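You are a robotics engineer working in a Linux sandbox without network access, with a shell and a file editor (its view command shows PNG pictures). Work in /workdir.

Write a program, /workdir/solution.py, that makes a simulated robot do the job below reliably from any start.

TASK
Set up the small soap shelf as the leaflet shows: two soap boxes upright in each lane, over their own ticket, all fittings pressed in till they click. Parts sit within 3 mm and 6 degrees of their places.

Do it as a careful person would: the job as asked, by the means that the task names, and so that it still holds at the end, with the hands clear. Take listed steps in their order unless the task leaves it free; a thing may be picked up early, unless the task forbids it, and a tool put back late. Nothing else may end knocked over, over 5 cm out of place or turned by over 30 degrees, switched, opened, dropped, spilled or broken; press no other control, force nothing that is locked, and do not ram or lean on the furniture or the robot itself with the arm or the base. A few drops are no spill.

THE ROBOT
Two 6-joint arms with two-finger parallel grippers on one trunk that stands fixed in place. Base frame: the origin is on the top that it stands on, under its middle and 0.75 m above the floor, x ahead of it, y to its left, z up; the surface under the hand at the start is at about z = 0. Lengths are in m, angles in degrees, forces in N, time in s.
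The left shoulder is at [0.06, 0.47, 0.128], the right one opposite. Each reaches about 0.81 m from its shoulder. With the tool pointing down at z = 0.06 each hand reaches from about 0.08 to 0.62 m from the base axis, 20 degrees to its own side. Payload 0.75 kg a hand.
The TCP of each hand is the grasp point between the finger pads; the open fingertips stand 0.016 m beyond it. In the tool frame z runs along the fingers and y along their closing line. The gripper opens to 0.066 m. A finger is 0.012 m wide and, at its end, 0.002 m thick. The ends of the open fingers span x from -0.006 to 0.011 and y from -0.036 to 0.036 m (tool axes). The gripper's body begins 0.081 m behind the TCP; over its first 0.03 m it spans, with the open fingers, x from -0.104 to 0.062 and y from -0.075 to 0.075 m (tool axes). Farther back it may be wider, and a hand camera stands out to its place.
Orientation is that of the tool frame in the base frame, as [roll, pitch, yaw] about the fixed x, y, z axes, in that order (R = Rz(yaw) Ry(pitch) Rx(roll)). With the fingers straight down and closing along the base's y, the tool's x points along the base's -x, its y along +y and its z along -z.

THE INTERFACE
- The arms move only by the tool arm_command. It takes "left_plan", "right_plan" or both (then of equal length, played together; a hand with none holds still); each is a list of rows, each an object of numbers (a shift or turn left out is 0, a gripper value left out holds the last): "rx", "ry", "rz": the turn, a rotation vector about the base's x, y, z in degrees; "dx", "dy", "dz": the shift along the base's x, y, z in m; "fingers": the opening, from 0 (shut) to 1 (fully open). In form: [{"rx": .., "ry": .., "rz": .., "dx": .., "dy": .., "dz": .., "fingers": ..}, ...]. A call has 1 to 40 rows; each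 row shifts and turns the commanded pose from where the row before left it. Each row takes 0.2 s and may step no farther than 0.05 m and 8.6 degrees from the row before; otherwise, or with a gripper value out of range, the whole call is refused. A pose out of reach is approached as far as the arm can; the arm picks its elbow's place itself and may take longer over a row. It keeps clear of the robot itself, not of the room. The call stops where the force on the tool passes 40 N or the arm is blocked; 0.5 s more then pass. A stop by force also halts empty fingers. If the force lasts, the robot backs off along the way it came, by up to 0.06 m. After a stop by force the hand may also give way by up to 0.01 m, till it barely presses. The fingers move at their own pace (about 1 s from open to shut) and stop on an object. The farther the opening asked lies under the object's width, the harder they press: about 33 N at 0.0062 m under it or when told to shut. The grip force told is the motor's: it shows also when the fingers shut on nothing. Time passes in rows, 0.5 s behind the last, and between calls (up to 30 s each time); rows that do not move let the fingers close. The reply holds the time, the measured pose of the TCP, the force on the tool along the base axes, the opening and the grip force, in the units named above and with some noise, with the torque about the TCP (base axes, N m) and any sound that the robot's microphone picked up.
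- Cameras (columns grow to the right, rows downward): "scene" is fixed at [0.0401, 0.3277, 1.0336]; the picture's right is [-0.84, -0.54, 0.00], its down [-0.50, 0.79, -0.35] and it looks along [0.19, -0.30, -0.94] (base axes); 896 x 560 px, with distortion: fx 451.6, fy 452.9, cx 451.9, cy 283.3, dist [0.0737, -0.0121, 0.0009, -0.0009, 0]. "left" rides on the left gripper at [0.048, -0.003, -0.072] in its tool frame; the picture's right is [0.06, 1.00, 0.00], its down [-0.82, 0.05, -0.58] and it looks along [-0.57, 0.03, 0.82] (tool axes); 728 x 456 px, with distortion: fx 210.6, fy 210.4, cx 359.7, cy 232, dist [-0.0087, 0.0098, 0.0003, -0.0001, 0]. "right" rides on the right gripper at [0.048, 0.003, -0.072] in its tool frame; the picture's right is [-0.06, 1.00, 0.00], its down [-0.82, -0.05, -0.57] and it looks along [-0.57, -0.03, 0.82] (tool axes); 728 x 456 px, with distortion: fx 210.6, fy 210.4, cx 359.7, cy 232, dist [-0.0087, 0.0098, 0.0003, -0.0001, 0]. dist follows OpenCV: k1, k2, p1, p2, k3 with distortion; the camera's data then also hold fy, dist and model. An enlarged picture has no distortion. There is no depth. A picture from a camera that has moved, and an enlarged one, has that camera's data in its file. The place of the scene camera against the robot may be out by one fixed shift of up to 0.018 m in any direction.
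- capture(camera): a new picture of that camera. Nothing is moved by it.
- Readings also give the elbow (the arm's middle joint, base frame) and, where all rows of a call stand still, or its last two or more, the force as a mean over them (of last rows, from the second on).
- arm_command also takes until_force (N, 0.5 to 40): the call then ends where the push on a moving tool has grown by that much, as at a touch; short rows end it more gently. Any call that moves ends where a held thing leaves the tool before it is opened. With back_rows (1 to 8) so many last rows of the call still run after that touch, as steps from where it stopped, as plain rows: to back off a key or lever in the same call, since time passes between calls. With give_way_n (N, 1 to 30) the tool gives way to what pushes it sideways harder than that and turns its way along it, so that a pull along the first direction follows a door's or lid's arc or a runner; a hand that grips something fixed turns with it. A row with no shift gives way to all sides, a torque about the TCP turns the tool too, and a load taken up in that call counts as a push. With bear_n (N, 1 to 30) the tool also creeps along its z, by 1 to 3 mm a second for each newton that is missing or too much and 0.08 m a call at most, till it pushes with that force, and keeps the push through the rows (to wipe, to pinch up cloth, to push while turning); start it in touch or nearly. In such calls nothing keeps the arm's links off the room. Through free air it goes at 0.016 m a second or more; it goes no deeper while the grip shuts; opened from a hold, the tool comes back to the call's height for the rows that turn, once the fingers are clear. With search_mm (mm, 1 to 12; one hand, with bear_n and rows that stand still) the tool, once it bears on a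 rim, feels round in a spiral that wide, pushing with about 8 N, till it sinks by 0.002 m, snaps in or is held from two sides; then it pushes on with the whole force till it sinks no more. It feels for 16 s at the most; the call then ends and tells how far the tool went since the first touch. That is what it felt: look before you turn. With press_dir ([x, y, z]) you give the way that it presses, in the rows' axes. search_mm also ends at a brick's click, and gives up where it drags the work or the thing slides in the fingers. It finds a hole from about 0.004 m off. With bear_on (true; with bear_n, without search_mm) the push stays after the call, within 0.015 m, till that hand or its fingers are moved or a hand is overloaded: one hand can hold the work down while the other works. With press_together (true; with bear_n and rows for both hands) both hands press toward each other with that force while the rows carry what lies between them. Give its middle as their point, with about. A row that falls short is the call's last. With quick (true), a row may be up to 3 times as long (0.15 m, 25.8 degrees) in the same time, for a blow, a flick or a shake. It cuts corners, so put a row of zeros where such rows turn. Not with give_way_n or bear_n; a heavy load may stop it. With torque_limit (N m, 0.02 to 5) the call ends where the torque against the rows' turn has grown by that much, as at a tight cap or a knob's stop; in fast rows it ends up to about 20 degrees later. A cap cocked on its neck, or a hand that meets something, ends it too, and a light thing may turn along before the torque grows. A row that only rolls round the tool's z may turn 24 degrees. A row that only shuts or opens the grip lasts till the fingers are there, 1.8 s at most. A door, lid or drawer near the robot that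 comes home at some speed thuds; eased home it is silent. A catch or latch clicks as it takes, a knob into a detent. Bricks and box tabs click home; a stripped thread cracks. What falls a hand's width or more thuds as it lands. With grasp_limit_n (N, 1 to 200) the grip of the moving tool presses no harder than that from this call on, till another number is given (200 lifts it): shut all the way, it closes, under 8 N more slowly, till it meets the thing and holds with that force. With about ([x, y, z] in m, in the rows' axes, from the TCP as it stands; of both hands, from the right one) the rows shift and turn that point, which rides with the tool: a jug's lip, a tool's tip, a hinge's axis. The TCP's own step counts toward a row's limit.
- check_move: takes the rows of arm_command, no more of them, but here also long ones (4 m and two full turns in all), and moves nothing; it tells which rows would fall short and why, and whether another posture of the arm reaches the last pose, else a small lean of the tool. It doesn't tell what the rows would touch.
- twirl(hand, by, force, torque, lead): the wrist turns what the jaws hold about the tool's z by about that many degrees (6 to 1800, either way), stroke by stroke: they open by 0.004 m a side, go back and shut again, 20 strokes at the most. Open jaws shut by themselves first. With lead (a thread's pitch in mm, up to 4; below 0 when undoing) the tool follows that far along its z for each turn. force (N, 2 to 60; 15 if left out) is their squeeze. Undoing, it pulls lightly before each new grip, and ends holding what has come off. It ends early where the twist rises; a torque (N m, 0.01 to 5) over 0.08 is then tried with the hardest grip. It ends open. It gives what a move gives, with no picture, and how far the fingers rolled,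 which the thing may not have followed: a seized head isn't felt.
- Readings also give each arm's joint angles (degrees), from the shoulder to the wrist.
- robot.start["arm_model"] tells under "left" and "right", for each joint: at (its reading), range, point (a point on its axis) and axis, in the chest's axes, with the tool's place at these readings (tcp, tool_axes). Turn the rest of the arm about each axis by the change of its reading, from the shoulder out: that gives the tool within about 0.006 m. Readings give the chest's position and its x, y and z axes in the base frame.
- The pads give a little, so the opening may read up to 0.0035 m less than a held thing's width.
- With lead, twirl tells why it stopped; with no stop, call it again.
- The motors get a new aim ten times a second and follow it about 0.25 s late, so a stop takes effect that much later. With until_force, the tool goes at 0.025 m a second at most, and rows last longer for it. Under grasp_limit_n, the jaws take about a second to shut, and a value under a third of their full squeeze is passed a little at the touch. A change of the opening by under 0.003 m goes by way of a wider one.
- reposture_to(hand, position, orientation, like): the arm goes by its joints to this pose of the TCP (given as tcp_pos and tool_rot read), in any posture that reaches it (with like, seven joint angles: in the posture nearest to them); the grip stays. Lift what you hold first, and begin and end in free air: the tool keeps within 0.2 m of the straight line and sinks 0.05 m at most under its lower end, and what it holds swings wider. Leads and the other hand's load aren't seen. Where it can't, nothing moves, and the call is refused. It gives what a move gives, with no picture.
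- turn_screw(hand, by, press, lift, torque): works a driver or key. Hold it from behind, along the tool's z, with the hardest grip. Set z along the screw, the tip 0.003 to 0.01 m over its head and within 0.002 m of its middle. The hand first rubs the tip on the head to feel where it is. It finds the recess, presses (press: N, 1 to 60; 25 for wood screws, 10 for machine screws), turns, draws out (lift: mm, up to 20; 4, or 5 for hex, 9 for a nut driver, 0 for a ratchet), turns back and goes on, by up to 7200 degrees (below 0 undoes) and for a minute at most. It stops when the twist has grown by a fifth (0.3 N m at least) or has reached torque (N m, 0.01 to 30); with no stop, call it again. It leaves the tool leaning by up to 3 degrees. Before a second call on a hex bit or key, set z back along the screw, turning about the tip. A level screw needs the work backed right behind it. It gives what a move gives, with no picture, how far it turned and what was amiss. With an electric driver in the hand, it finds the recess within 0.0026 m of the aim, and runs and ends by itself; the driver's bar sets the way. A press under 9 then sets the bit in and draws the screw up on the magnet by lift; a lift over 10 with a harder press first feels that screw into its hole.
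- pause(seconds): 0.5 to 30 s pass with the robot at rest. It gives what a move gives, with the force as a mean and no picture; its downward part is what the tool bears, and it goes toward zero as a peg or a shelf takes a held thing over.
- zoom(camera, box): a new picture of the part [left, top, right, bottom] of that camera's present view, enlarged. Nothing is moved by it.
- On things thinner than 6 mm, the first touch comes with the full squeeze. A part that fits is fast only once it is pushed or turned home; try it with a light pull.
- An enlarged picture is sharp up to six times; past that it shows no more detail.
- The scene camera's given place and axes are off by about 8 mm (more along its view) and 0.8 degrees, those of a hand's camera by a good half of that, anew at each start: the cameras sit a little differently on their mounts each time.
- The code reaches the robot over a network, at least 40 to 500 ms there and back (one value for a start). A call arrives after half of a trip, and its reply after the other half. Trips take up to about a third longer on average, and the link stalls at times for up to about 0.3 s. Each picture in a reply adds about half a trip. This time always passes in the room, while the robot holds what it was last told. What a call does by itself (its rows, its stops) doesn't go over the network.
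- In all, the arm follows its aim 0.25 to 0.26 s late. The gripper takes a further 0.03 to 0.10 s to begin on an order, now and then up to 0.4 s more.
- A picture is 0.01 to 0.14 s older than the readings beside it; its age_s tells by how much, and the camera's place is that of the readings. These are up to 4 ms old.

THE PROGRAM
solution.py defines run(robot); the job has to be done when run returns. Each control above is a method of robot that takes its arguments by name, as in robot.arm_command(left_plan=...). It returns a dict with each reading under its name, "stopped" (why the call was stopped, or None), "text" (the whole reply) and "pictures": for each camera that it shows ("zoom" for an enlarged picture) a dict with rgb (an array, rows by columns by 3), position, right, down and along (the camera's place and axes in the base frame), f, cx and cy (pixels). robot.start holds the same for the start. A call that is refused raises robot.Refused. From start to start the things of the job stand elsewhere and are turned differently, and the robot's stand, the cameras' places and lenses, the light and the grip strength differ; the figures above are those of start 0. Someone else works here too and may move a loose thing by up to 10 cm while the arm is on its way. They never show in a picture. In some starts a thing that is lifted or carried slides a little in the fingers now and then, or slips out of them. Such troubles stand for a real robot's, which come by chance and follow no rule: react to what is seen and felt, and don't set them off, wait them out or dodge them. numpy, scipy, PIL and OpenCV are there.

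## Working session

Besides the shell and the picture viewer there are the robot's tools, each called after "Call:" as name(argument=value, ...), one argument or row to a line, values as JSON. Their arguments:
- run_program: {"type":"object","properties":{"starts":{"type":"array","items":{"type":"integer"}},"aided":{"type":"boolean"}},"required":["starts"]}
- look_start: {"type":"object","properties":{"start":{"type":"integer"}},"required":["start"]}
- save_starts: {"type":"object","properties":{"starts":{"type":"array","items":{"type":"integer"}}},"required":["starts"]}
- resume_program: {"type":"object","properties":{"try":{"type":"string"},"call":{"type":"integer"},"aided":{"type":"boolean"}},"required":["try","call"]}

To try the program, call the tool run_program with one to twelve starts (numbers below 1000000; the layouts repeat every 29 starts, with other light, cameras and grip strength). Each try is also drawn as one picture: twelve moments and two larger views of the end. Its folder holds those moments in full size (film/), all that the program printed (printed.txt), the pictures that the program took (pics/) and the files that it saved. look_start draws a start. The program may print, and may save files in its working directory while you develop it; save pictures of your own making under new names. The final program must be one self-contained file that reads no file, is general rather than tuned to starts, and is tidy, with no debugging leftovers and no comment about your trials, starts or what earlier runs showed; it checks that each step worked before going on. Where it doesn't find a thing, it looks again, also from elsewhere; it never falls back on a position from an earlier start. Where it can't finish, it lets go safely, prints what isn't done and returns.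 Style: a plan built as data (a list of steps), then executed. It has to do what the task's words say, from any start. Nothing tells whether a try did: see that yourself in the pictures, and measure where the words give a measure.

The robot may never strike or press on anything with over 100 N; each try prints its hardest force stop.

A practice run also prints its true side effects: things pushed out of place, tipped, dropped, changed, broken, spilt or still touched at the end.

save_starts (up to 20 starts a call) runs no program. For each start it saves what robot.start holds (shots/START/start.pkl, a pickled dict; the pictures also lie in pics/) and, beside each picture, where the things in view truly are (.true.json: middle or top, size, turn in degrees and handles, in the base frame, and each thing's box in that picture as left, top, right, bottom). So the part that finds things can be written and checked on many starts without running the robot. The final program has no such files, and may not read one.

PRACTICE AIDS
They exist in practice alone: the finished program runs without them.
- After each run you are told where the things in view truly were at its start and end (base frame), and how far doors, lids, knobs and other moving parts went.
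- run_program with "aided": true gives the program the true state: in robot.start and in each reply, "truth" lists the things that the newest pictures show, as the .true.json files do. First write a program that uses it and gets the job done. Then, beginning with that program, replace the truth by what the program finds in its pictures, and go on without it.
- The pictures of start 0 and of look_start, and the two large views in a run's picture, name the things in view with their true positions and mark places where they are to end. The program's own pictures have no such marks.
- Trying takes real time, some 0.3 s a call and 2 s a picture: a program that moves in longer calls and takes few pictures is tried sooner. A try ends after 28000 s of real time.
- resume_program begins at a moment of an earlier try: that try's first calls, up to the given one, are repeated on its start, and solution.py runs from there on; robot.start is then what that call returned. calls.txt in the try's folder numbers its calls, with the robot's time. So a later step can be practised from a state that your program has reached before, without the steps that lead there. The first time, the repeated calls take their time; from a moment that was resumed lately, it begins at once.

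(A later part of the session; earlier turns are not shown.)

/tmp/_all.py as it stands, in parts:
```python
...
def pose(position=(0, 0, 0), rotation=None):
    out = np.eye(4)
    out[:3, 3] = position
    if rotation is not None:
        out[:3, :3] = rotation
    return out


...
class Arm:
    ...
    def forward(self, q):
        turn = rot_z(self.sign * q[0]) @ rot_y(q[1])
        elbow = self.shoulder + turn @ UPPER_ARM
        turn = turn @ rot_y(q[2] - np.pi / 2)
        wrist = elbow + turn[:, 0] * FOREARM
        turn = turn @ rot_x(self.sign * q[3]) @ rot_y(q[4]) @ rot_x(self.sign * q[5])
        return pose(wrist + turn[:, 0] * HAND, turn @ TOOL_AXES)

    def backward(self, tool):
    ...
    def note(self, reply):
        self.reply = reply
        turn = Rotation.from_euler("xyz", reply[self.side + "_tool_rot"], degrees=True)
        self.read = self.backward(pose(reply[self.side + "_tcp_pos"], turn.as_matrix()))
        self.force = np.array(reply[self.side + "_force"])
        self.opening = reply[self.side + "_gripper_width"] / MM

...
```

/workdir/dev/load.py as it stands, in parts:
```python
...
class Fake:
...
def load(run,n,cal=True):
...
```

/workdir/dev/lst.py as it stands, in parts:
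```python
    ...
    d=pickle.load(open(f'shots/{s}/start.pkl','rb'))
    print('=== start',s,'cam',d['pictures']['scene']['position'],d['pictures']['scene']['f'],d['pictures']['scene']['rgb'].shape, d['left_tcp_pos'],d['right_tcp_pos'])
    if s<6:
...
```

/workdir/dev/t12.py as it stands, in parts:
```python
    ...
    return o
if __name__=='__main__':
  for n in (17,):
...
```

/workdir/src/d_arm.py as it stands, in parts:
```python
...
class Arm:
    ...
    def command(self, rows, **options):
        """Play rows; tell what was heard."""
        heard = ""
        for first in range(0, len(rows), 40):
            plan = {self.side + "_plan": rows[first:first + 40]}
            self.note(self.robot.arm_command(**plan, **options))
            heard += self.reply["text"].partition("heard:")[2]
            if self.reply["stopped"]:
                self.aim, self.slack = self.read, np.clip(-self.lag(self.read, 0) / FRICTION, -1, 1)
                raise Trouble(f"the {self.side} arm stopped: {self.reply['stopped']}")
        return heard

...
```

```bash
cd /workdir; cat src/h_plan.py src/i_job.py
```

```text
# ---------------------------------------------------------------- choosing how to move a part

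CARRY = 0.12                # height of the fingertips, and of what they hold, on the way
TILTS = np.r_[-90:-20:10, -20:20:5, 20:91:10]


@dataclass(frozen=True, eq=False)
class Hold:
    grip: Grip
    tool: np.ndarray        # the tool's pose in the part's frame
    cost: float


@dataclass
class Move:
    arm: Arm
    thing: Thing
    hold: Hold
    take: list              # the tool's poses from above the part down to it
    opening: float          # of the fingers on that way
    way: list               # the part's poses from above its goal down to it
    step: Step = None       # what it completes; none for a stop on the table


@functools.lru_cache(None)
def holds(kind):
    """All the ways to hold a part with nothing but the pads touching it."""
    found = []
    for grip, sign, tilt in itertools.product(kind.grips, (1, -1), TILTS):
        closing = np.eye(3)[grip.axis] * sign
        axes = np.c_[np.cross(closing, (0, 0, -1)), closing, (0, 0, -1)] @ rot_y(tilt * DEG)
        tool = pose(np.array(grip.tips) * MM - axes @ TIPS, axes)
        if gap((gripper(grip.width + 4), tool), (kind.shape, np.eye(4))) > 0.9 * MM:
            found.append(Hold(grip, tool, grip.cost))
    return found


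def way_down(kind, placed):
    """The poses of a part on its way down to the table."""
    top = np.ptp(apply(placed, kind.shape.corners)[:, 2])
    return [raised(placed, height) for height in (max(top - 8 * MM, 40 * MM), 20 * MM, 8 * MM, 0)]


def rise(kind, placed, hold):
    """How far the fingers must rise from a hold to be well above the part."""
    top = apply(placed, kind.shape.corners)[:, 2].max()
    return max(top + 18 * MM - apply(placed @ hold.tool, TIPS)[2], 45 * MM)


def strain(arm, tool):
    """How awkward a pose is for an arm; infinite out of reach."""
    slant = math.degrees(math.acos(min(-tool[2, 2], 1)))
    if slant > 62:
        return np.inf
    q = arm.backward(tool)
    spare = arm.spare(q) / DEG
    if spare < 1.5:
        return np.inf
    return (slant / 32) ** 2 + max(1 - spare / 14, 0) ** 2 * 2 + (q[5] / np.pi) ** 2 * 0.3


def within_reach(arm, placed, tool):
    """A part's pose, leant towards the shoulder if the arm that holds it needs that."""
    across = np.cross((0, 0, 1), unit((arm.shoulder - placed[:3, 3]) * (1, 1, 0)))
    for lean in (0, 4, 8, 12):
        leant = pose(placed[:3, 3], cv2.Rodrigues(across * lean * DEG)[0] @ placed[:3, :3])
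        if arm.backward(leant @ tool)[2] > LOWEST[2] + 12 * DEG:
            break
    return leant


def squeeze(world, arm, tools, opening, ignore):
    """How cramped some poses are; infinite where one of them touches."""
    least = 8 * MM
    for tool in tools:
        least = min(least, world.arm_clearance(arm, arm.backward(tool), opening, ignore))
        if least < 0:
            return np.inf
    return (1 - least / (8 * MM)) ** 2 * 2


class Option:
    """A hold at one end of a move. Whether it has room is worked out only when asked."""

    def __init__(self, world, arm, thing, hold, way, opening, extra=0.0):
        self.world, self.arm, self.thing, self.hold = world, arm, thing, hold
        self.way, self.opening = way, opening
        self.strain = strain(arm, way[-1] @ hold.tool)
        if self.strain < np.inf:
            entry = within_reach(arm, way[0], hold.tool)
            self.way = [entry, *way[1:]]
            self.strain = max(self.strain, strain(arm, entry @ hold.tool), strain(arm, way[1] @ hold.tool))
            self.strain += hold.cost / 2 + extra

    def cost(self):
        tools = [stop @ self.hold.tool for stop in self.way[::-1]]
        return self.strain + squeeze(self.world, self.arm, tools, self.opening, self.thing)


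def take_options(world, arms, thing, placed):
    """Ways to take a part; where they are poor, also with the fingers leaning, which tip it a little."""
    options = []
    for leans in ((0,), (-8, 8), (-16, 16)):
        for arm, hold, lean in itertools.product(arms, holds(thing.kind), leans):
            grip = hold.grip
            tips, axis = np.array(grip.tips) * MM, np.cross(placed[2, :3], np.eye(3)[grip.axis])
            tipped = placed @ pose(tips) @ from_twist(np.r_[0, 0, 0, axis * lean * DEG]) @ pose(-tips)
            opening = grip.opening + 2 * round((thing.kind.height - grip.tips[2]) * abs(lean) * DEG)
            if (tipped @ hold.tool)[2, 2] < -0.4 and opening <= FULL_OPENING:
                way = [raised(tipped, height) for height in (rise(thing.kind, tipped, hold), 20 * MM, 0)]
                options.append(Option(world, arm, thing, hold, way, opening, abs(lean) / 6))
        options = [option for option in options if option.strain < np.inf]
        if cheapest([[option] for option in options], 2.5)[1]:
            break
    return options


def seat_options(world, arms, thing, step):
    turns = [np.eye(4)] + [flat(0, 0, np.pi)] * thing.kind.two_faced
    options = (Option(world, arm, thing, hold, [world.base @ step.seat @ stop @ turn for stop in step.way],
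                      step.release or hold.grip.opening)
               for arm in arms for hold in holds(thing.kind) for turn in turns)
    return [option for option in options if option.strain < np.inf]


def pairs(takes, puts):
    """The moves that use one arm and one hold at both ends."""
    by_hold = {}
    for put in puts:
        by_hold.setdefault((put.arm, put.hold), []).append(put)
    return [(take, put) for take in takes for put in by_hold.get((take.arm, take.hold), ())]


def cheapest(chains, limit=np.inf):
    """The chain of options that costs least, with its cost."""
    best = (limit, None)
    for bound, chain in sorted(((sum(o.strain for o in chain), chain) for chain in chains),
                               key=lambda item: item[0]):
        if bound >= best[0]:
            break
        for option in chain:
            bound += option.cost - option.strain
            if bound >= best[0]:
                break
        else:
            best = (bound, chain)
    return best


def free_places(world, thing):
    """Where on the bare table a thing could stand with room round it."""
    spots = CELLS[::8, ::8][cv2.erode(np.uint8(world.bare), np.ones((3, 3)))[::8, ::8] > 0]
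    spots = spots[(spots[:, 0] > 0.13) & (spots[:, 0] < 0.6) & (abs(spots[:, 1]) < 0.4)]
    room = np.full(len(spots), 0.1)
    for shape, placed in world.fixed + [other.body for other in world.things if other is not thing]:
        room = np.minimum(room, shape.distance(apply(inverse(placed), spots + (0, 0, CELL))))
    yaws = np.arange(0, 180 if thing.kind.two_faced else 360, 30) * DEG
    return [flat(x, y, yaw) for x, y, _ in spots[room > 0.032] for yaw in yaws]


def relay(world, arms, thing, takes, puts, limit):
    """The cheapest pair of moves by way of a stop on the table."""
    takes = sorted((take for take in takes if take.cost < limit), key=lambda take: take.cost)[:14]
    puts = [put for arm in arms for put in sorted(
        (put for put in puts if put.arm is arm and put.cost < limit), key=lambda put: put.cost)[:4]]
    ranked = []
    for placed in free_places(world, thing):
        first = min((take.cost + strain(take.arm, placed @ take.hold.tool) for take in takes), default=np.inf)
        if first < limit:
            second = min((put.cost + strain(put.arm, placed @ put.hold.tool) for put in puts), default=np.inf)
            ranked.append((first + second, placed))
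    best = (limit, None)
    for bound, placed in sorted(ranked, key=lambda item: item[0]):
        if bound >= best[0] - 0.3:
            break
        if world.clearance((thing.kind.shape, raised(placed, MM)), thing, table=False) < 12 * MM:
            continue
        down = way_down(thing.kind, placed)
        first, chain = cheapest(pairs(takes, [
            Option(world, take.arm, thing, take.hold, down, take.hold.grip.opening) for take in takes]), best[0])
        if chain:
            second, rest = cheapest(pairs(take_options(world, arms, thing, placed), puts), best[0] - first)
            if rest:
                best = (first + second, chain)
    return best


def next_move(world, arms, step):
    """The best move towards a step: straight to its place, or first to a stop on the table."""
    loose = [thing for thing in world.things if thing.kind is step.kind and not thing.fitted]
    options = [(thing, take_options(world, arms, thing, thing.pose), seat_options(world, arms, thing, step))
               for thing in loose]
    cost, chain = cheapest([pair for _, takes, puts in options for pair in pairs(takes, puts)])
    final = step
    for thing, takes, puts in options:
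        if cost > 4:
            longer, first = relay(world, arms, thing, takes, puts, min(cost - 2, 20))
            if first:
                cost, chain, final = longer + 2, first, None
    if not chain:
        raise Trouble(f"no {step.kind.name} can be brought to its place")
    take, put = chain
    return Move(take.arm, take.thing, take.hold, [stop @ take.hold.tool for stop in take.way],
                take.opening, put.way, final)


def aloft(world, arm, tool, opening, load=None, ignore=None):
    """The posture at carrying height over a pose, nearer to the shoulder or farther if need be."""
    lowest = apply(tool, TIPS)[2] if load is None else apply(tool @ load[1], load[0].corners)[:, 2].min()
    inward = unit((arm.shoulder - tool[:3, 3]) * (1, 1, 0))
    for pull in sorted(np.arange(-0.12, 0.121, 0.01), key=abs):
        q = arm.backward(shifted(tool, inward * pull + (0, 0, max(CARRY - lowest, 0))))
        if arm.spare(q) > DEG and world.arm_clearance(arm, q, opening, ignore) > 0:
            return q
    raise Trouble(f"no room for the {arm.side} arm above its work")


def route(world, arm, start, goal, opening, load=None, ignore=None):
    """Postures that lead from one to another clear of everything, as directly as can be."""
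    def room(path):
        least = 0.02
        for a, b in zip(path, path[1:]):
            for q in np.linspace(a, b, int(np.abs((b - a) * (2, 2, 2, 1, 1, 0.5)).max() / (6 * DEG)) + 2)[1:-1]:
                least = min(least, world.arm_clearance(arm, q, opening, ignore))
                if load is not None:
                    least = min(least, world.clearance((load[0], arm.forward(q) @ load[1]), ignore))
        return least

    def drawn_in(q):
        return np.r_[q[0], PARKED[1:5], q[5]]

    middle = (start + goal) / 2
    paths = [[start, goal], [start, arm.backward(raised(arm.forward(middle), 0.04)), goal],
             [start, middle - (12 * DEG, 0, 0, 0, 0, 0), goal],
             [start, drawn_in(middle), goal], [start, drawn_in(start), drawn_in(goal), goal]]
    rooms = []
    for path in paths:
        rooms.append(room(path) if min(map(arm.spare, path[1:-1]), default=1) > 0 else -1)
        if rooms[-1] > 8 * MM:
            break
    if max(rooms) < -4 * MM:
        raise Trouble(f"no free way for the {arm.side} arm")
    return paths[int(np.argmax(rooms))][1:]


def vantages(world, arm, target, count, besides=()):
    """Some postures, unlike each other and those besides, from which the camera sees a point."""
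    found = []
    for yaw, tilt, lean, side, far in itertools.product(
            range(0, 360, 24), (-30, -15, 0, 20), (-15, 0, 15), (-0.6, 0, 0.6), (0.24, 0.3)):
        axes = pointing_down(yaw * DEG, tilt * DEG, lean * DEG)
        tool = pose(target - axes @ apply(arm.mount, unit(np.array([side, -0.55, 1])) * far), axes)
        if tool[2, 3] > CARRY + 0.03 and arm.spare(q := arm.backward(tool)) > 5 * DEG:
            found.append(q)
    chosen = []
    while found and len(chosen) < count:
        others = np.array([*besides, *chosen] or [PARKED])
        unlike = np.linalg.norm((np.array(found)[:, None] - others) * (2, 2, 2, 2, 2, 0.6), axis=2).min(1)
        q = found.pop(int(unlike.argmax()))
        if world.arm_clearance(arm, q, FULL_OPENING) > 15 * MM:
            chosen.append(q)
    return sorted(chosen, key=lambda q: q[5])
# ---------------------------------------------------------------- the work

# Postures from which each hand looks over its half of the table: waist, radius, tilt and roll.
SWEEP = [(75, 0.38, 5, 0), (42, 0.42, 15, 0), (20, 0.41, 18, 0), (0, 0.40, 20, 0), (14, 0.45, 0, -90),
         (5, 0.38, 5, -90), (8, 0.28, 0, -90), (15, 0.36, 10, 0), (45, 0.31, 0, 0), (88, 0.31, 0, 0),
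         (90, 0.32, 0, 165), (55, 0.33, 0, 165), (15, 0.35, 0, 165)]


@dataclass
class Load:
    arm: Arm
    thing: Thing
    hold: Hold
    pose: np.ndarray        # of the part in the tool's frame

    @property
    def body(self):
        return self.thing.kind.shape, self.pose


class Job:
    def __init__(self, robot):
        self.arms = [Arm(robot, side) for side in ("left", "right")]
        for arm in self.arms:
            arm.gains = white_balance(robot.start["pictures"][arm.side]["rgb"])
        self.world = World()
        self.load = None
        self.done = []

    # getting about

    def travel(self, arm, tool, opening=None):
        """Rise, cross over and come down to a pose; the other arm makes room first."""
        for other in self.arms:
            if other is not arm:
                self.park(other)
        self.cross(arm, tool, opening)

    def cross(self, arm, tool, opening=None):
        wide = round(max(arm.opening, opening or 0) / 6) * 6
        load = (self.load.body, self.load.thing) if self.load and self.load.arm is arm else (None, None)
        start, goal = (aloft(self.world, arm, end, wide, *load) for end in (arm.tool, tool))
        arm.go(arm.line(arm.forward(start)) + route(self.world, arm, start, goal, wide, *load)
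               + arm.line(tool, start=arm.forward(goal)), opening)

    def park(self, arm):
        if np.abs(arm.read - PARKED).max() > 8 * DEG:
            self.cross(arm, arm.forward(PARKED + arm.offsets))

    # looking

    def sweep(self):
        views = []
        for arm in self.arms:
            for waist, radius, tilt, roll in SWEEP:
                facing = rot_z(arm.sign * waist * DEG)
                arm.go([arm.posture(pose(arm.shoulder * (1, 1, 0) + facing @ (radius, 0, 0.23),
                                         facing @ rot_y(-tilt * DEG) @ pointing_down(arm.sign * roll * DEG)))],
                       FULL_OPENING)
                views.append(arm.look())
            arm.go([PARKED])
        return views

    def survey(self):
        """Find the base, calibrate both arms by it, then measure all that stands on the table."""
        world, sightings = self.world, []
        for arm in self.arms:
            arm.go([PARKED])
        views = self.sweep()
        world.base = search_base(views)

        def sight(view):
            view.arm.locate(view)
            if (np.linalg.norm(view.pose[:3, 3] - world.base[:3, 3]) < 0.42
                    and len(outline_in(view, base_traces(SLOTS), world.base, ())[0]) > 300):
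                known = sum(seen[0].arm is view.arm for seen in sightings)
                fit = locate_base(view, world.base, (36 if known < 4 else 20) * MM)
                if fit.support > 0.7:
                    sightings.append(sighting(view, fit))
                    world.base = calibrate(self.arms, world.base, sightings)

        for view in sorted(views, key=lambda view: np.linalg.norm(view.pose[:3, 3] - world.base[:3, 3])):
            sight(view)
        for arm in self.arms:
            had = [view.read + arm.offsets for view, *_ in sightings if view.arm is arm]
            for q in vantages(world, arm, world.base[:3, 3], 6, had):
                self.travel(arm, arm.forward(q))
                views.append(arm.look())
                sight(views[-1])
            if sum(view.arm is arm for view, *_ in sightings) < 4:
                raise Trouble(f"the {arm.side} hand does not see the base well enough")
        for view in views:
            view.arm.locate(view)
        world.measure_room(views)
        world.things = list(find_things(views, world.fixed, []))
        world.measure_clutter(views)

    def take_in(self, views):
        """Forget the loose things that these pictures show to be gone, and add the new ones."""
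        world = self.world
        for thing in world.things[:]:
            if not thing.fitted and not (self.load and thing is self.load.thing) and gone(views, thing):
                world.things.remove(thing)
        world.things += find_things(views, world.fixed, world.things)

    def look_around(self, arm, point):
        views = []
        for q in vantages(self.world, arm, point * (1, 1, 0), 4):
            self.travel(arm, arm.forward(q), None if self.load else FULL_OPENING)
            views.append(arm.look())
        self.take_in(views)

    def hiders(self, thing):
        return [other.body for other in self.world.things
                if other is not thing and np.linalg.norm(other.middle - thing.middle) < 0.2]

    def refit(self, view, thing):
        """Fit a thing that rests on something, near where it is thought to be."""
        traces, hiders = thing.kind.traces, self.hiders(thing)
        guess = slide_to_edges([view], traces, thing.pose, hiders, 9 * MM, 8 * DEG)
        prior = spread(np.array((8, 8, 1.5)) * MM, np.array((0.7, 0.7, 8)) * DEG, guess[:3, :3])
        return fit_edges(view, traces, guess, prior, hiders, (3, 2, 1.2, 0.8))

    def measure_load(self, view):
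        """See how the part sits between the fingers."""
        load = self.load
        traces = load.thing.kind.traces
        prior = spread(np.array((4, 0.7, 4)) * MM, np.array((1.5, 8, 1.5)) * DEG, load.pose[:3, :3],
                       apply(inverse(load.pose), TIPS))
        fit = fit_edges(view, traces, view.tool @ load.pose, prior, (), (3, 2, 1.2, 0.8))
        DEV.held(view, load, fit)
        if fit.support < 0.5:
            raise Trouble(f"the {load.thing.kind.name} does not sit in the fingers as it should")
        load.pose = inverse(view.tool) @ fit.pose
        load.thing.pose = fit.pose

    def measure_base(self, view):
        """The base's pose as this picture has it."""
        empty = [step.place[:2] + step.slot for step in PLAN if step.slot and step not in self.done]
        hiders = [thing.body for thing in self.world.things
                  if np.linalg.norm(thing.middle - self.world.base[:3, 3]) < 0.25]
        eye = apply(inverse(self.world.base), view.pose[:3, 3])
        fit = fit_edges(view, base_traces(empty), self.world.base, spread(0.8 * MM, 0.3 * DEG, about=eye),
                        hiders, (3, 2, 1.2, 0.8))
        DEV.base(view, self, empty, hiders, fit)
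        return fit.pose if fit.support > 0.5 and fit.count > 30 else self.world.base

    # handling

    def follow(self, arm, tool, within=5 * MM):
        """Move carefully to a pose near things, and make sure that nothing was in the way."""
        arm.go(arm.line(tool), pace=0.015)
        DEV.moved(arm, tool)
        arm.settle(tool, within / 2, 2)
        if apart(arm.tool, tool)[0] > within:
            raise Trouble("something is in the way of the hand")

    def pick(self, move):
        arm, thing, grip = move.arm, move.thing, move.hold.grip
        self.travel(arm, move.take[0], FULL_OPENING)
        view = arm.look()
        fit = self.refit(view, thing)
        DEV.seen(view, self, thing, fit)
        if fit.support < 0.55:
            self.world.things.remove(thing)
            self.look_around(arm, thing.middle)
            raise Trouble(f"the {thing.kind.name} is not where it was")
        change, thing.pose = fit.pose @ inverse(thing.pose), fit.pose
        hover, tool = change @ move.take[0], change @ move.take[-1]
        arm.go(arm.line(hover), move.opening)
        for height in (24, 9, 0):
            self.follow(arm, raised(tool, height * MM))
        arm.set_fingers(0)
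        DEV.gripped(arm, grip)
        if not grip.width - min(4, 0.8 * grip.width) < arm.opening < grip.width + 1.5:
            raise Trouble(f"the fingers did not close on the {thing.kind.name}")
        held = inverse(arm.tool) @ tool @ inverse(move.hold.tool)
        held[1, 3] -= apply(held, np.array(grip.tips) * MM)[1]
        self.load = Load(arm, thing, move.hold, held)
        arm.go(arm.line(raised(arm.tool, 20 * MM), hover), pace=0.015)

    def put(self, move):
        arm, load, step = move.arm, self.load, move.step
        self.travel(arm, move.way[0] @ inverse(load.pose))
        view = arm.look()
        self.measure_load(view)
        change = self.measure_base(view) @ inverse(self.world.base) if step else np.eye(4)
        tools = [change @ stop @ inverse(load.pose) for stop in move.way]
        for tool in tools[1:-1]:
            self.follow(arm, tool)
            arm.settle(tool, 1.3 * MM, 2)
        if step and step.slot:
            self.press(arm, tools[-1])
        else:
            arm.go(arm.line(raised(tools[-1], -MM)), pace=0.008, touching=True)
            DEV.moved(arm, tools[-1])
            if apart(arm.tool, tools[-1])[0] > 4 * MM:
                raise Trouble(f"the {load.thing.kind.name} does not come down")
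        arm.relax()
        arm.set_fingers(step and step.release or load.hold.grip.opening)
        self.load, thing = None, load.thing
        thing.pose = move.way[-1]
        up = thing.pose[:3, 2]
        entry = within_reach(arm, shifted(thing.pose, up * rise(thing.kind, thing.pose, load.hold)),
                             inverse(load.pose))
        arm.go(arm.line(shifted(arm.tool, up * 20 * MM), entry @ inverse(load.pose)), pace=0.012)
        if step:
            thing.pose, thing.fitted = self.world.base @ step.seat, True
            self.done.append(step)
            DEV.check(self, arm, thing)

    def press(self, arm, tool):
        """Push a fitting home until it clicks."""
        heard = arm.go(arm.line(tool), pace=0.008, touching=True)
        DEV.moved(arm, tool, heard)
        for depth in (8, 5, 5, 5, 4):
            if "snap" in heard:
                return
            heard = arm.push(depth * MM)
            DEV.moved(arm, tool, heard)
        if "snap" not in heard:
            raise Trouble("the fitting does not click")

    def carry_out(self, step):
        for _ in range(4):
            move = next_move(self.world, self.arms, step)
            DEV.move(self, step, move)
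            self.pick(move)
            self.put(move)
            if move.step:
                return
```

```bash
cd /workdir; cat dev/devtools.py dev/core.py dev/load.py; cat solution.py; ls runs; ls runs/013_start3 | head -50; cat runs/013_start3/log.txt
```

```text
from load import *
import core,time
KIND={k.name:k for k in KINDS}
def tw(a,b): return to_twist(inverse(a)@b)/[MM,MM,MM,DEG,DEG,DEG]
def f1(a): return '['+' '.join('%.1f'%x for x in a)+']'
def slant(T): return round(np.degrees(np.arccos(min(1,-T[2,2]))))
class Dev:
    n=0; f=None; frame=np.eye(4)
    def log(s,*a):
        if s.f is None: s.f=open('log.txt','w')
        print(*a,file=s.f,flush=True)
    def save(s,tag,img): cv2.imwrite(f'v{s.n:02d}{tag}.jpg',img[:,:,::-1])
    def move(s,job,step,m):
        s.n+=1; s.job=job; s.frame=job.world.base
        s.log(f'#{s.n} call {s.calls()} t={m.arm.reply["t"]:.0f} {step} {m.arm.side} {"final" if m.step else "RELAY to "+f1(m.way[-1][:3,3]/MM)} from {f1(m.thing.middle/MM)} tips {m.hold.grip.tips} slant {slant(m.thing.pose@m.hold.tool)}/{slant(m.way[-1]@m.hold.tool)}')
        s.dump(job)
    def calls(s): return getattr(s.job.arms[0].robot,'n','?')
    def dump(s,job):
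        w=job.world
        pickle.dump(dict(base=w.base,arms=[(a.offsets,a.mount,a.gains,a.aim,a.slack) for a in job.arms],things=[(t.kind.name,t.pose,t.fitted) for t in w.things],room=[x.corners for x in w.room.solids],clutter=w.clutter.astype('f4'),bare=w.bare,done=[PLAN.index(d) for d in job.done]),open(f'state{s.calls()}.pkl','wb'))
    def seen(s,view,job,thing,fit):
        s.log(f'  seen {fit.support:.2f} {fit.count} {f1(tw(thing.pose,fit.pose))}'); s.save('a',draw(view,thing.kind.traces,fit.pose,job.hiders(thing)))
    def held(s,view,load,fit):
        s.log(f'  held {fit.support:.2f} {fit.count} {f1(tw(view.tool@load.pose,fit.pose))} open {load.arm.opening:.1f}'); s.img=draw(view,load.thing.kind.traces,fit.pose); s.save('b',s.img)
    def base(s,view,job,empty,hiders,fit):
        at=np.eye(4); at[:3,3]=apply(inverse(job.world.base),view.tool[:3,3])*(1,1,0)
        s.log(f'  base {fit.support:.2f} {fit.count} {f1(tw(job.world.base@at,fit.pose@at))}'); s.save('b',draw(view,base_traces(empty),fit.pose,hiders,img=s.img,col=(255,0,255)))
    def moved(s,arm,tool,heard=''):
        R=s.frame[:3,:3]; s.log(f'    at {f1((apply(arm.tool,TIPS)-apply(tool,TIPS))@R/MM)} {f1(turn_between(tool,arm.tool)@R/DEG)} F {f1(arm.force@R)} {heard.strip()}')
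    def gripped(s,arm,grip): s.log(f'  gripped {arm.opening:.1f} of {grip.width} F {arm.reply[arm.side+"_grip_force"]}')
    def check(s,job,arm,thing):
        arm.set_fingers(66); view=arm.look(); fit=job.refit(view,thing); s.log(f'  check {fit.support:.2f} {fit.count} {f1(tw(thing.pose,fit.pose))}'); s.save('c',draw(view,thing.kind.traces,fit.pose,job.hiders(thing)))
DEV=core.DEV=Dev()
class Counted:
    def __init__(s,robot,n=0): s.r=robot; s.n=n; s.start=robot.start; s.Refused=robot.Refused; s.rec=open('rec.pkl','wb')
    def __getattr__(s,k):
        def call(**kw):
            s.n+=1; t0=time.time(); r=getattr(s.r,k)(**kw)
            pickle.dump((s.n,k,kw,{a:b for a,b in r.items() if a not in('pictures','text')},[(a.aim,a.slack) for a in DEV.job.arms],time.time()-t0),s.rec); s.rec.flush()
            if 'heard' in r['text'] or r['stopped']: DEV.log('    >> call',s.n,r['stopped'] or '',r['text'].partition('heard')[2].strip())
            return r
        return call
def restore(robot,path,n):
    d=pickle.load(open(path,'rb')); robot.start.setdefault('pictures',{})
    for side in('left','right'): robot.start['pictures'].setdefault(side,{'rgb':np.zeros((4,4,3),'u1')})
    job=Job(Counted(robot,n)); w=job.world; w.base=d['base']
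    for a,c in zip(job.arms,d['arms']):
        a.offsets,a.mount,a.gains=c[:3]
        if len(c)>3: a.aim,a.slack=c[3:]
    w.things=[Thing(KIND[k],p,f) for k,p,f in d['things']]; w.room=Shape([Solid(c/MM) for c in d['room']],12*MM); w.clutter=d['clutter']; w.bare=d['bare']; job.done=[PLAN[i] for i in d['done']]
    DEV.job=job
    return job
import glob,pickle,sys
_src=''.join(open(f).read()+'\n\n' for f in sorted(glob.glob('/workdir/src/[a-z]_*.py')))
open('/tmp/_all.py','w').write(_src)
exec(compile(_src,'/tmp/_all.py','exec'))
np.set_printoptions(precision=2,suppress=True,linewidth=200)
def draw(view,traces,placed,hiders=(),img=None,col=(255,255,0),k=2,gain=1.3):
    if img is None:
        img=np.clip(view.rgb*gain,0,255).astype('u1'); img[view.blind]=img[view.blind]//2+np.uint8([40,0,0]); img=cv2.resize(img,None,fx=k,fy=k,interpolation=cv2.INTER_CUBIC)
    p,o,c=outline_in(view,traces,placed,hiders)
    for u in view.project(apply(placed,p)):
        cv2.circle(img,tuple(np.int32(((u+.5)*k-.5)*16)),14,col,-1,cv2.LINE_AA,4)
    return img
from core import *
import json,os
from PIL import Image
class Fake:
    def __init__(s,start): s.start=start
def pic(path):
    d=json.load(open(path+'.json')); d['rgb']=np.array(Image.open(path+'.png').convert('RGB')); return d
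def load(run,n,cal=True):
    st=pickle.load(open(f'/workdir/shots/{n}/start.pkl','rb'))
    arms=[Arm(Fake(st),s) for s in('left','right')]
    base=None
    if cal:
        base,c=pickle.load(open(run+'/cal.pkl','rb'))[:2]
        for a,cc in zip(arms,c): a.offsets,a.mount,a.gains=cc
    views=[]
    for f in sorted(glob.glob(run+'/pics/*.json')):
        b=os.path.basename(f)[:-5]
        if b.startswith('000') or 'scene' in b or 'true' in b: continue
        a=arms[0] if 'left' in b else arms[1]
        v=View(pic(f[:-5]),a.gains if a.gains is not None else (1,1,1)); v.read=a.backward(v.pose@inverse(a.given_mount)); v.arm=a; v.opening=66; v.name=b; a.locate(v); views.append(v)
    return arms,base,views
def truth(n):
    out={}
    for c in('scene','left','right'):
        d=json.load(open(f'/workdir/shots/{n}/pics/000_{c}.true.json'))
        for t in d['things']: out[(t['name'],tuple(t['centre']))]=t
    return list(out.values())
import sys; sys.path.insert(0,'/workdir/dev')
from devtools import *
def run(robot):
    job=restore(robot,'/workdir/runs/012_start3/state233.pkl',233)
    try:
        for step in PLAN:
            if step not in job.done: job.carry_out(step)
    except Trouble as e:
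        print('TROUBLE',e); DEV.log('TROUBLE',e)
    print(len(job.done),'done',time.process_time())
002_start1
003_start3
004_start0
004_start1
005_start0
005_start2
005_start3
005_start4
005_start5
005_start6
005_start7
006_start7
007_start10
007_start11
008_start15
009_start7
010_start0
010_start15
010_start16
010_start17
010_start2
010_start9
011_start0
012_start3
013_start3
calls.txt
film
film.png
log.txt
pics
printed.txt
rec.pkl
solution.py
state233.pkl
state258.pkl
v01a.jpg
v01b.jpg
v01c.jpg
v02a.jpg
v02b.jpg
#1 call 233 t=381 the lavender box at -84, -18 mm on the base right final from [407.1 -162.2 26.0] tips (12, 0, 38) slant 30/30
  seen 0.97 138 [-0.2 2.0 -2.2 0.0 -0.1 -0.1]
    at [0.9 -0.1 1.4] [0.3 0.4 -0.1] F [-1.9 0.3 1.7] 
    at [0.6 0.6 -0.3] [-0.2 -0.3 -0.1] F [-0.7 0.6 1.8] 
    at [0.0 -0.3 -0.1] [-0.1 0.0 -0.3] F [-1.4 1.1 1.9] 
  gripped 29.3 of 30 F 27.8
  held 0.95 96 [-0.0 0.1 1.6 -0.1 -0.5 1.0] open 29.3
  base 0.88 169 [-0.8 1.4 -0.3 0.2 0.1 0.0]
    at [2.1 1.1 4.6] [0.4 0.5 0.2] F [7.7 -5.3 -2.6] 
    at [-1.6 -0.1 2.0] [-0.2 0.2 0.2] F [-9.9 5.4 -0.2] 
    at [-0.3 -0.8 -1.5] [0.3 0.1 0.1] F [-4.4 2.2 0.7] 
    at [0.3 0.4 0.8] [0.3 0.1 0.1] F [-1.3 0.4 1.5] 
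  check 0.96 137 [-0.2 0.9 0.9 0.0 0.1 0.1]
#2 call 258 t=421 the olive box at 0, -18 mm on the base right final from [405.3 -353.4 26.0] tips (0, 0, 38) slant 15/15
  seen 0.97 206 [0.8 0.4 -3.0 -0.3 0.1 -0.5]
    at [0.4 -0.5 0.8] [0.0 -0.0 0.2] F [-0.2 1.4 2.2] 
    at [-1.3 -0.3 0.4] [-0.1 0.3 0.1] F [-0.4 0.4 2.2] 
    at [1.1 -0.4 -0.5] [-0.3 -0.2 -0.1] F [-0.1 0.7 3.0] 
  gripped 29.3 of 30 F 28.0
  held 0.89 147 [0.4 0.4 1.6 -0.1 -0.0 -0.2] open 29.3
  base 0.91 163 [-1.8 0.3 -0.0 0.0 0.3 -0.0]
    at [1.8 0.1 -0.6] [-0.1 -0.2 -0.3] F [9.5 -5.5 -2.9] 
    at [0.6 2.2 -3.0] [0.2 -0.4 -0.1] F [-11.0 7.6 0.5] 
    at [-0.0 -0.4 0.1] [0.0 0.3 0.0] F [-3.3 1.9 0.8] 
    at [-0.1 0.8 4.9] [0.1 0.3 -0.1] F [-0.7 1.1 2.1] 
TROUBLE the olive box does not come down
```

```bash
cd /workdir; cat > dev/rec1.py <<'EOF'
from load import *
import sys
def recs(p):
    f=open(p,'rb'); out=[]
    while True:
        try: out.append(pickle.load(f))
        except EOFError: return out
def replay(run,start):
    st=pickle.load(open(f'/workdir/shots/{start}/start.pkl','rb'))
    return st,recs(run+'/rec.pkl')
if __name__=='__main__':
    st,R=replay('/workdir/runs/013_start3',3)
    arms=[Arm(Fake(st),s) for s in('left','right')]
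    a=arms[1]
    for n,k,kw,r,aims,dt in R:
        if k!='arm_command' or 'right_plan' not in kw: continue
        q0=a.read.copy(); aim0,slack0=aims[1]
        T=a.forward(aim0)
        for row in kw['right_plan']:
            T=pose(T[:3,3]+[row.get(x,0) for x in('dx','dy','dz')],cv2.Rodrigues(np.array([row.get(x,0.) for x in('rx','ry','rz')])*DEG)[0]@T[:3,:3])
        aim1=a.backward(T); a.note(r)
        print(n,len(kw['right_plan']),'daim',(aim1-aim0)/DEG,'dread',(a.read-q0)/DEG,'aim-read',(aim1-a.read)/DEG,'F',r['right_force'],'z %.1f'%(r['right_tcp_pos'][2]*1e3))
EOF
cd dev; python3 rec1.py
```

```text
235 20 daim [ 45.73  36.25   0.81 -33.86 -27.61 -73.89] dread [   3.77   -1.17   37.81  -33.53  -29.56 -127.24] aim-read [ 0.29 -0.52  0.42  0.14 -0.19 -0.1 ] F [0.0, 0.2, 2.5] z 95.7
237 1 daim [ 0.1  -2.77  0.82  0.76 -0.41 -0.42] dread [ 0.23 -0.32  0.88  0.32 -0.54 -0.34] aim-read [ 0.01 -2.69  0.28  0.24 -0.13  0.12] F [3.4, 6.4, -0.8] z 93.3
238 3 daim [-0.43  3.71  1.66 -0.82 -2.7   2.48] dread [-0.17  0.91  2.19 -0.5  -3.11  2.39] aim-read [-0.1   0.26 -0.18 -0.12  0.16 -0.11] F [0.3, 1.9, 1.7] z 75.1
239 2 daim [ 0.    1.73  0.53 -0.3  -1.55  0.94] dread [-0.04  1.98  0.21 -0.27 -1.16  0.71] aim-read [-0.11 -0.48  0.67 -0.23 -0.64  0.43] F [0.6, 0.7, 1.8] z 58.3
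240 1 daim [ 0.39  0.55  0.88 -0.28 -1.54  0.98] dread [ 0.07  0.62  0.71 -0.09 -1.32  1.13] aim-read [ 0.17 -0.32  0.52 -0.39 -0.47  0.05] F [1.1, 1.4, 1.9] z 49.5
241 1 daim [ 0. -0.  0.  0.  0.  0.] dread [ 0.07  0.14  0.35 -0.06 -0.28 -0.  ] aim-read [ 0.08 -0.37 -0.   -0.14  0.03  0.2 ] F [-0.3, -1.4, 0.5] z 46.8
242 5 daim [ 0.07 -5.97 -3.88  1.31  6.22 -4.3 ] dread [ 0.05 -3.54 -3.5   1.23  6.18 -4.19] aim-read [ 0.1  -2.8  -0.38 -0.07  0.07  0.1 ] F [0.3, 0.3, -3.7] z 92.2
243 37 daim [  0.87  19.27 -39.31  48.6  -16.01 214.15] dread [  0.58  21.13 -42.44  49.19 -13.19 214.42] aim-read [ 0.44 -4.4   2.79 -0.4  -2.57 -0.47] F [6.3, 11.6, 0.1] z 114.4
245 3 daim [ 0.65  4.89 -4.14 -2.73  2.44  3.18] dread [ 0.43  1.49 -2.03 -2.1   1.19  2.  ] aim-read [ 0.37  0.58 -1.76 -0.44  1.    0.99] F [-5.2, -7.8, -2.6] z 107.7
246 1 daim [ 0.22  1.11 -1.41 -0.24  0.75  0.79] dread [ 0.35  1.46 -2.02 -0.79  0.99  1.24] aim-read [ 0.02 -0.89  0.26  0.35  0.01 -0.25] F [-5.6, -9.6, -1.9] z 102.6
247 1 daim [-0.4  -2.66  4.4   1.38 -3.69 -1.8 ] dread [-0.12  0.04  2.64  1.28 -2.59 -1.48] aim-read [-0.12 -3.25  1.42 -0.1  -0.85 -0.13] F [5.3, 10.0, -0.2] z 89.1
248 1 daim [ 0.   -0.4   1.07 -0.7  -0.6  -0.  ] dread [-0.17 -0.18  1.91  0.04 -1.16 -0.24] aim-read [ 0.02 -3.07 -0.49 -0.55  0.31  0.04] F [7.1, 12.5, -0.3] z 80.0
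249 1 daim [ 0.49 -0.23 -1.54 -0.35  1.06  0.71] dread [ 0.29 -0.09 -1.15 -0.58  1.05  0.7 ] aim-read [ 0.06 -2.98 -0.04  0.04 -0.25 -0.19] F [1.9, 0.8, -3.1] z 86.8
250 4 daim [ 0.    2.41  4.    1.14 -4.1  -1.81] dread [ 0.11 -0.15  4.13  0.68 -4.43 -1.6 ] aim-read [ 0.04 -0.28 -0.48  0.26  0.57 -0.01] F [2.1, 4.4, 0.7] z 67.7
251 1 daim [-0.43  0.25 -1.53  0.    1.32  0.59] dread [-0.11  0.08 -0.76  0.14  0.98  0.32] aim-read [-0.16 -0.36 -0.42  0.06  0.1   0.07] F [-5.0, -7.1, -1.9] z 70.6
252 1 daim [ 0.    0.17  0.   -0.48 -0.65 -0.53] dread [-0.07 -0.   -0.61 -0.15  0.14 -0.09] aim-read [-0.08 -0.36  0.26 -0.13 -0.54 -0.24] F [-6.1, -9.1, -1.0] z 74.4
253 3 daim [ 0.39  0.5   2.75  0.8  -2.05 -0.65] dread [ 0.08  0.17  2.37  0.31 -2.27 -0.84] aim-read [ 0.16 -0.22  0.03  0.29 -0.03 -0.01] F [0.4, 1.3, 1.5] z 60.0
254 1 daim [-0.01 -0.32  0.32 -0.09 -0.22 -0.19] dread [-0.    0.02  0.04  0.09 -0.13 -0.05] aim-read [ 0.15 -0.55  0.31  0.11 -0.12 -0.15] F [-1.3, -1.9, 3.0] z 59.8
255 1 daim [ 0.  0. -0.  0. -0.  0.] dread [ 0.   -0.08  0.22  0.24 -0.13 -0.42] aim-read [ 0.15 -0.48  0.1  -0.13  0.01  0.27] F [1.9, 1.7, 2.2] z 59.6
256 9 daim [ 0.   -3.15 -7.8  -1.52  8.47  3.36] dread [ 0.07 -0.78 -6.95 -1.53  7.88  3.46] aim-read [ 0.08 -2.84 -0.76 -0.11  0.6   0.17] F [0.3, -0.6, -3.0] z 102.7
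257 1 daim [ 0.  0. -0.  0.  0.  0.] dread [ 0.03 -0.08 -0.35 -0.1   0.37  0.08] aim-read [ 0.12 -2.76 -0.   -0.1  -0.12  0.12] F [0.3, -0.2, -3.1] z 105.3
259 23 daim [ -36.92  -47.97   79.36  -23.82  -16.09 -119.  ] dread [ -36.61  -50.64   77.62  -23.23  -13.62 -119.49] aim-read [-0.2  -0.08  1.74 -0.69 -2.59  0.61] F [0.7, 1.3, 1.9] z 102.0
261 1 daim [ 0.55  0.39  1.22 -1.04 -2.5   1.49] dread [ 0.18  0.28  1.54 -1.   -2.95  1.12] aim-read [ 0.22  0.3   0.03 -0.24  0.2   0.57] F [1.3, -0.2, 2.4] z 94.4
262 2 daim [-0.    2.15  1.82 -0.59 -3.69  1.14] dread [ 0.    1.95  1.9  -0.54 -3.6   0.88] aim-read [ 0.15  0.39  0.27 -0.25 -0.34  0.46] F [1.4, 0.2, 2.2] z 74.8
263 2 daim [-0.    1.86  1.25 -0.52 -3.04  0.92] dread [ 0.07  1.82  1.2  -0.06 -3.02  0.6 ] aim-read [ 0.08  0.23  0.4  -0.66 -0.27  0.52] F [0.4, 0.4, 2.2] z 59.3
264 1 daim [-0.    1.1   0.79 -0.79 -1.8   0.75] dread [-0.09  1.22  0.72 -0.94 -1.5   0.86] aim-read [ 0.24  0.08  0.42 -0.05 -0.55  0.09] F [0.7, 0.1, 3.0] z 49.4
265 1 daim [-0.  0.  0.  0. -0. -0.] dread [ 0.12  0.1   0.21 -0.36 -0.54  0.54] aim-read [ 0.03  0.09  0.14  0.16  0.29 -0.34] F [-0.6, -0.5, 4.9] z 48.2
266 5 daim [ 0.12 -7.18 -4.83  1.9   9.07 -2.37] dread [ 0.01 -4.98 -4.29  1.96  8.84 -2.26] aim-read [ 0.14 -2.11 -0.41  0.09  0.51 -0.46] F [1.2, -0.5, -3.6] z 95.0
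267 19 daim [ 35.05  41.97 -71.41  16.26  26.01 -61.96] dread [ 34.74  43.24 -73.39  16.54  27.47 -62.25] aim-read [ 0.45 -3.38  1.63 -0.08 -1.21  0.09] F [6.2, 9.2, -0.4] z 129.0
269 3 daim [ 0.38  7.53 -7.55 -0.83  5.59  1.48] dread [ 0.3   4.91 -6.09 -0.51  4.86  1.3 ] aim-read [ 0.23 -0.15 -1.11 -0.12  0.48 -0.02] F [-5.4, -9.6, -2.9] z 110.3
270 1 daim [ 0.    0.37 -0.76  0.48  0.23 -0.62] dread [ 0.05  0.64 -1.25  0.44  0.41 -0.61] aim-read [ 0.1  -0.79  0.14 -0.16  0.07  0.2 ] F [-6.3, -9.9, -3.0] z 110.9
271 1 daim [ 0.   -2.88  4.84 -0.68 -3.98  0.  ] dread [ 0.   -0.13  3.8  -0.68 -3.43  0.02] aim-read [ 0.15 -3.27  0.69  0.21 -0.31 -0.22] F [7.4, 11.1, 0.5] z 91.9
272 1 daim [ 0.   -0.45  0.34  0.81 -0.    0.  ] dread [ 0.03 -0.53  0.75  0.67 -0.35  0.08] aim-read [ 0.12 -2.74 -0.06 -0.06  0.1  -0.28] F [6.5, 11.2, -1.2] z 93.5
273 1 daim [ 0.    0.   -1.11 -0.66  0.8  -0.16] dread [ 0.09 -0.19 -0.01 -0.68  0.2  -0.16] aim-read [ 0.06 -2.62 -0.76  0.21  0.34 -0.2 ] F [-0.3, -0.6, -3.4] z 95.2
274 4 daim [ 0.    2.54  3.8   0.92 -3.85 -0.44] dread [ 0.   -0.14  3.84  0.73 -3.98 -0.61] aim-read [ 0.15 -0.14 -0.39 -0.01  0.38 -0.03] F [1.9, 3.3, 0.8] z 76.9
275 2 daim [ 0.    0.54  1.06 -0.53 -1.32 -0.09] dread [-0.01  0.17  0.68 -0.08 -0.92  0.02] aim-read [ 0.16 -0.14  0.72 -0.25 -0.65 -0.31] F [1.1, 0.7, 2.1] z 71.7
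```

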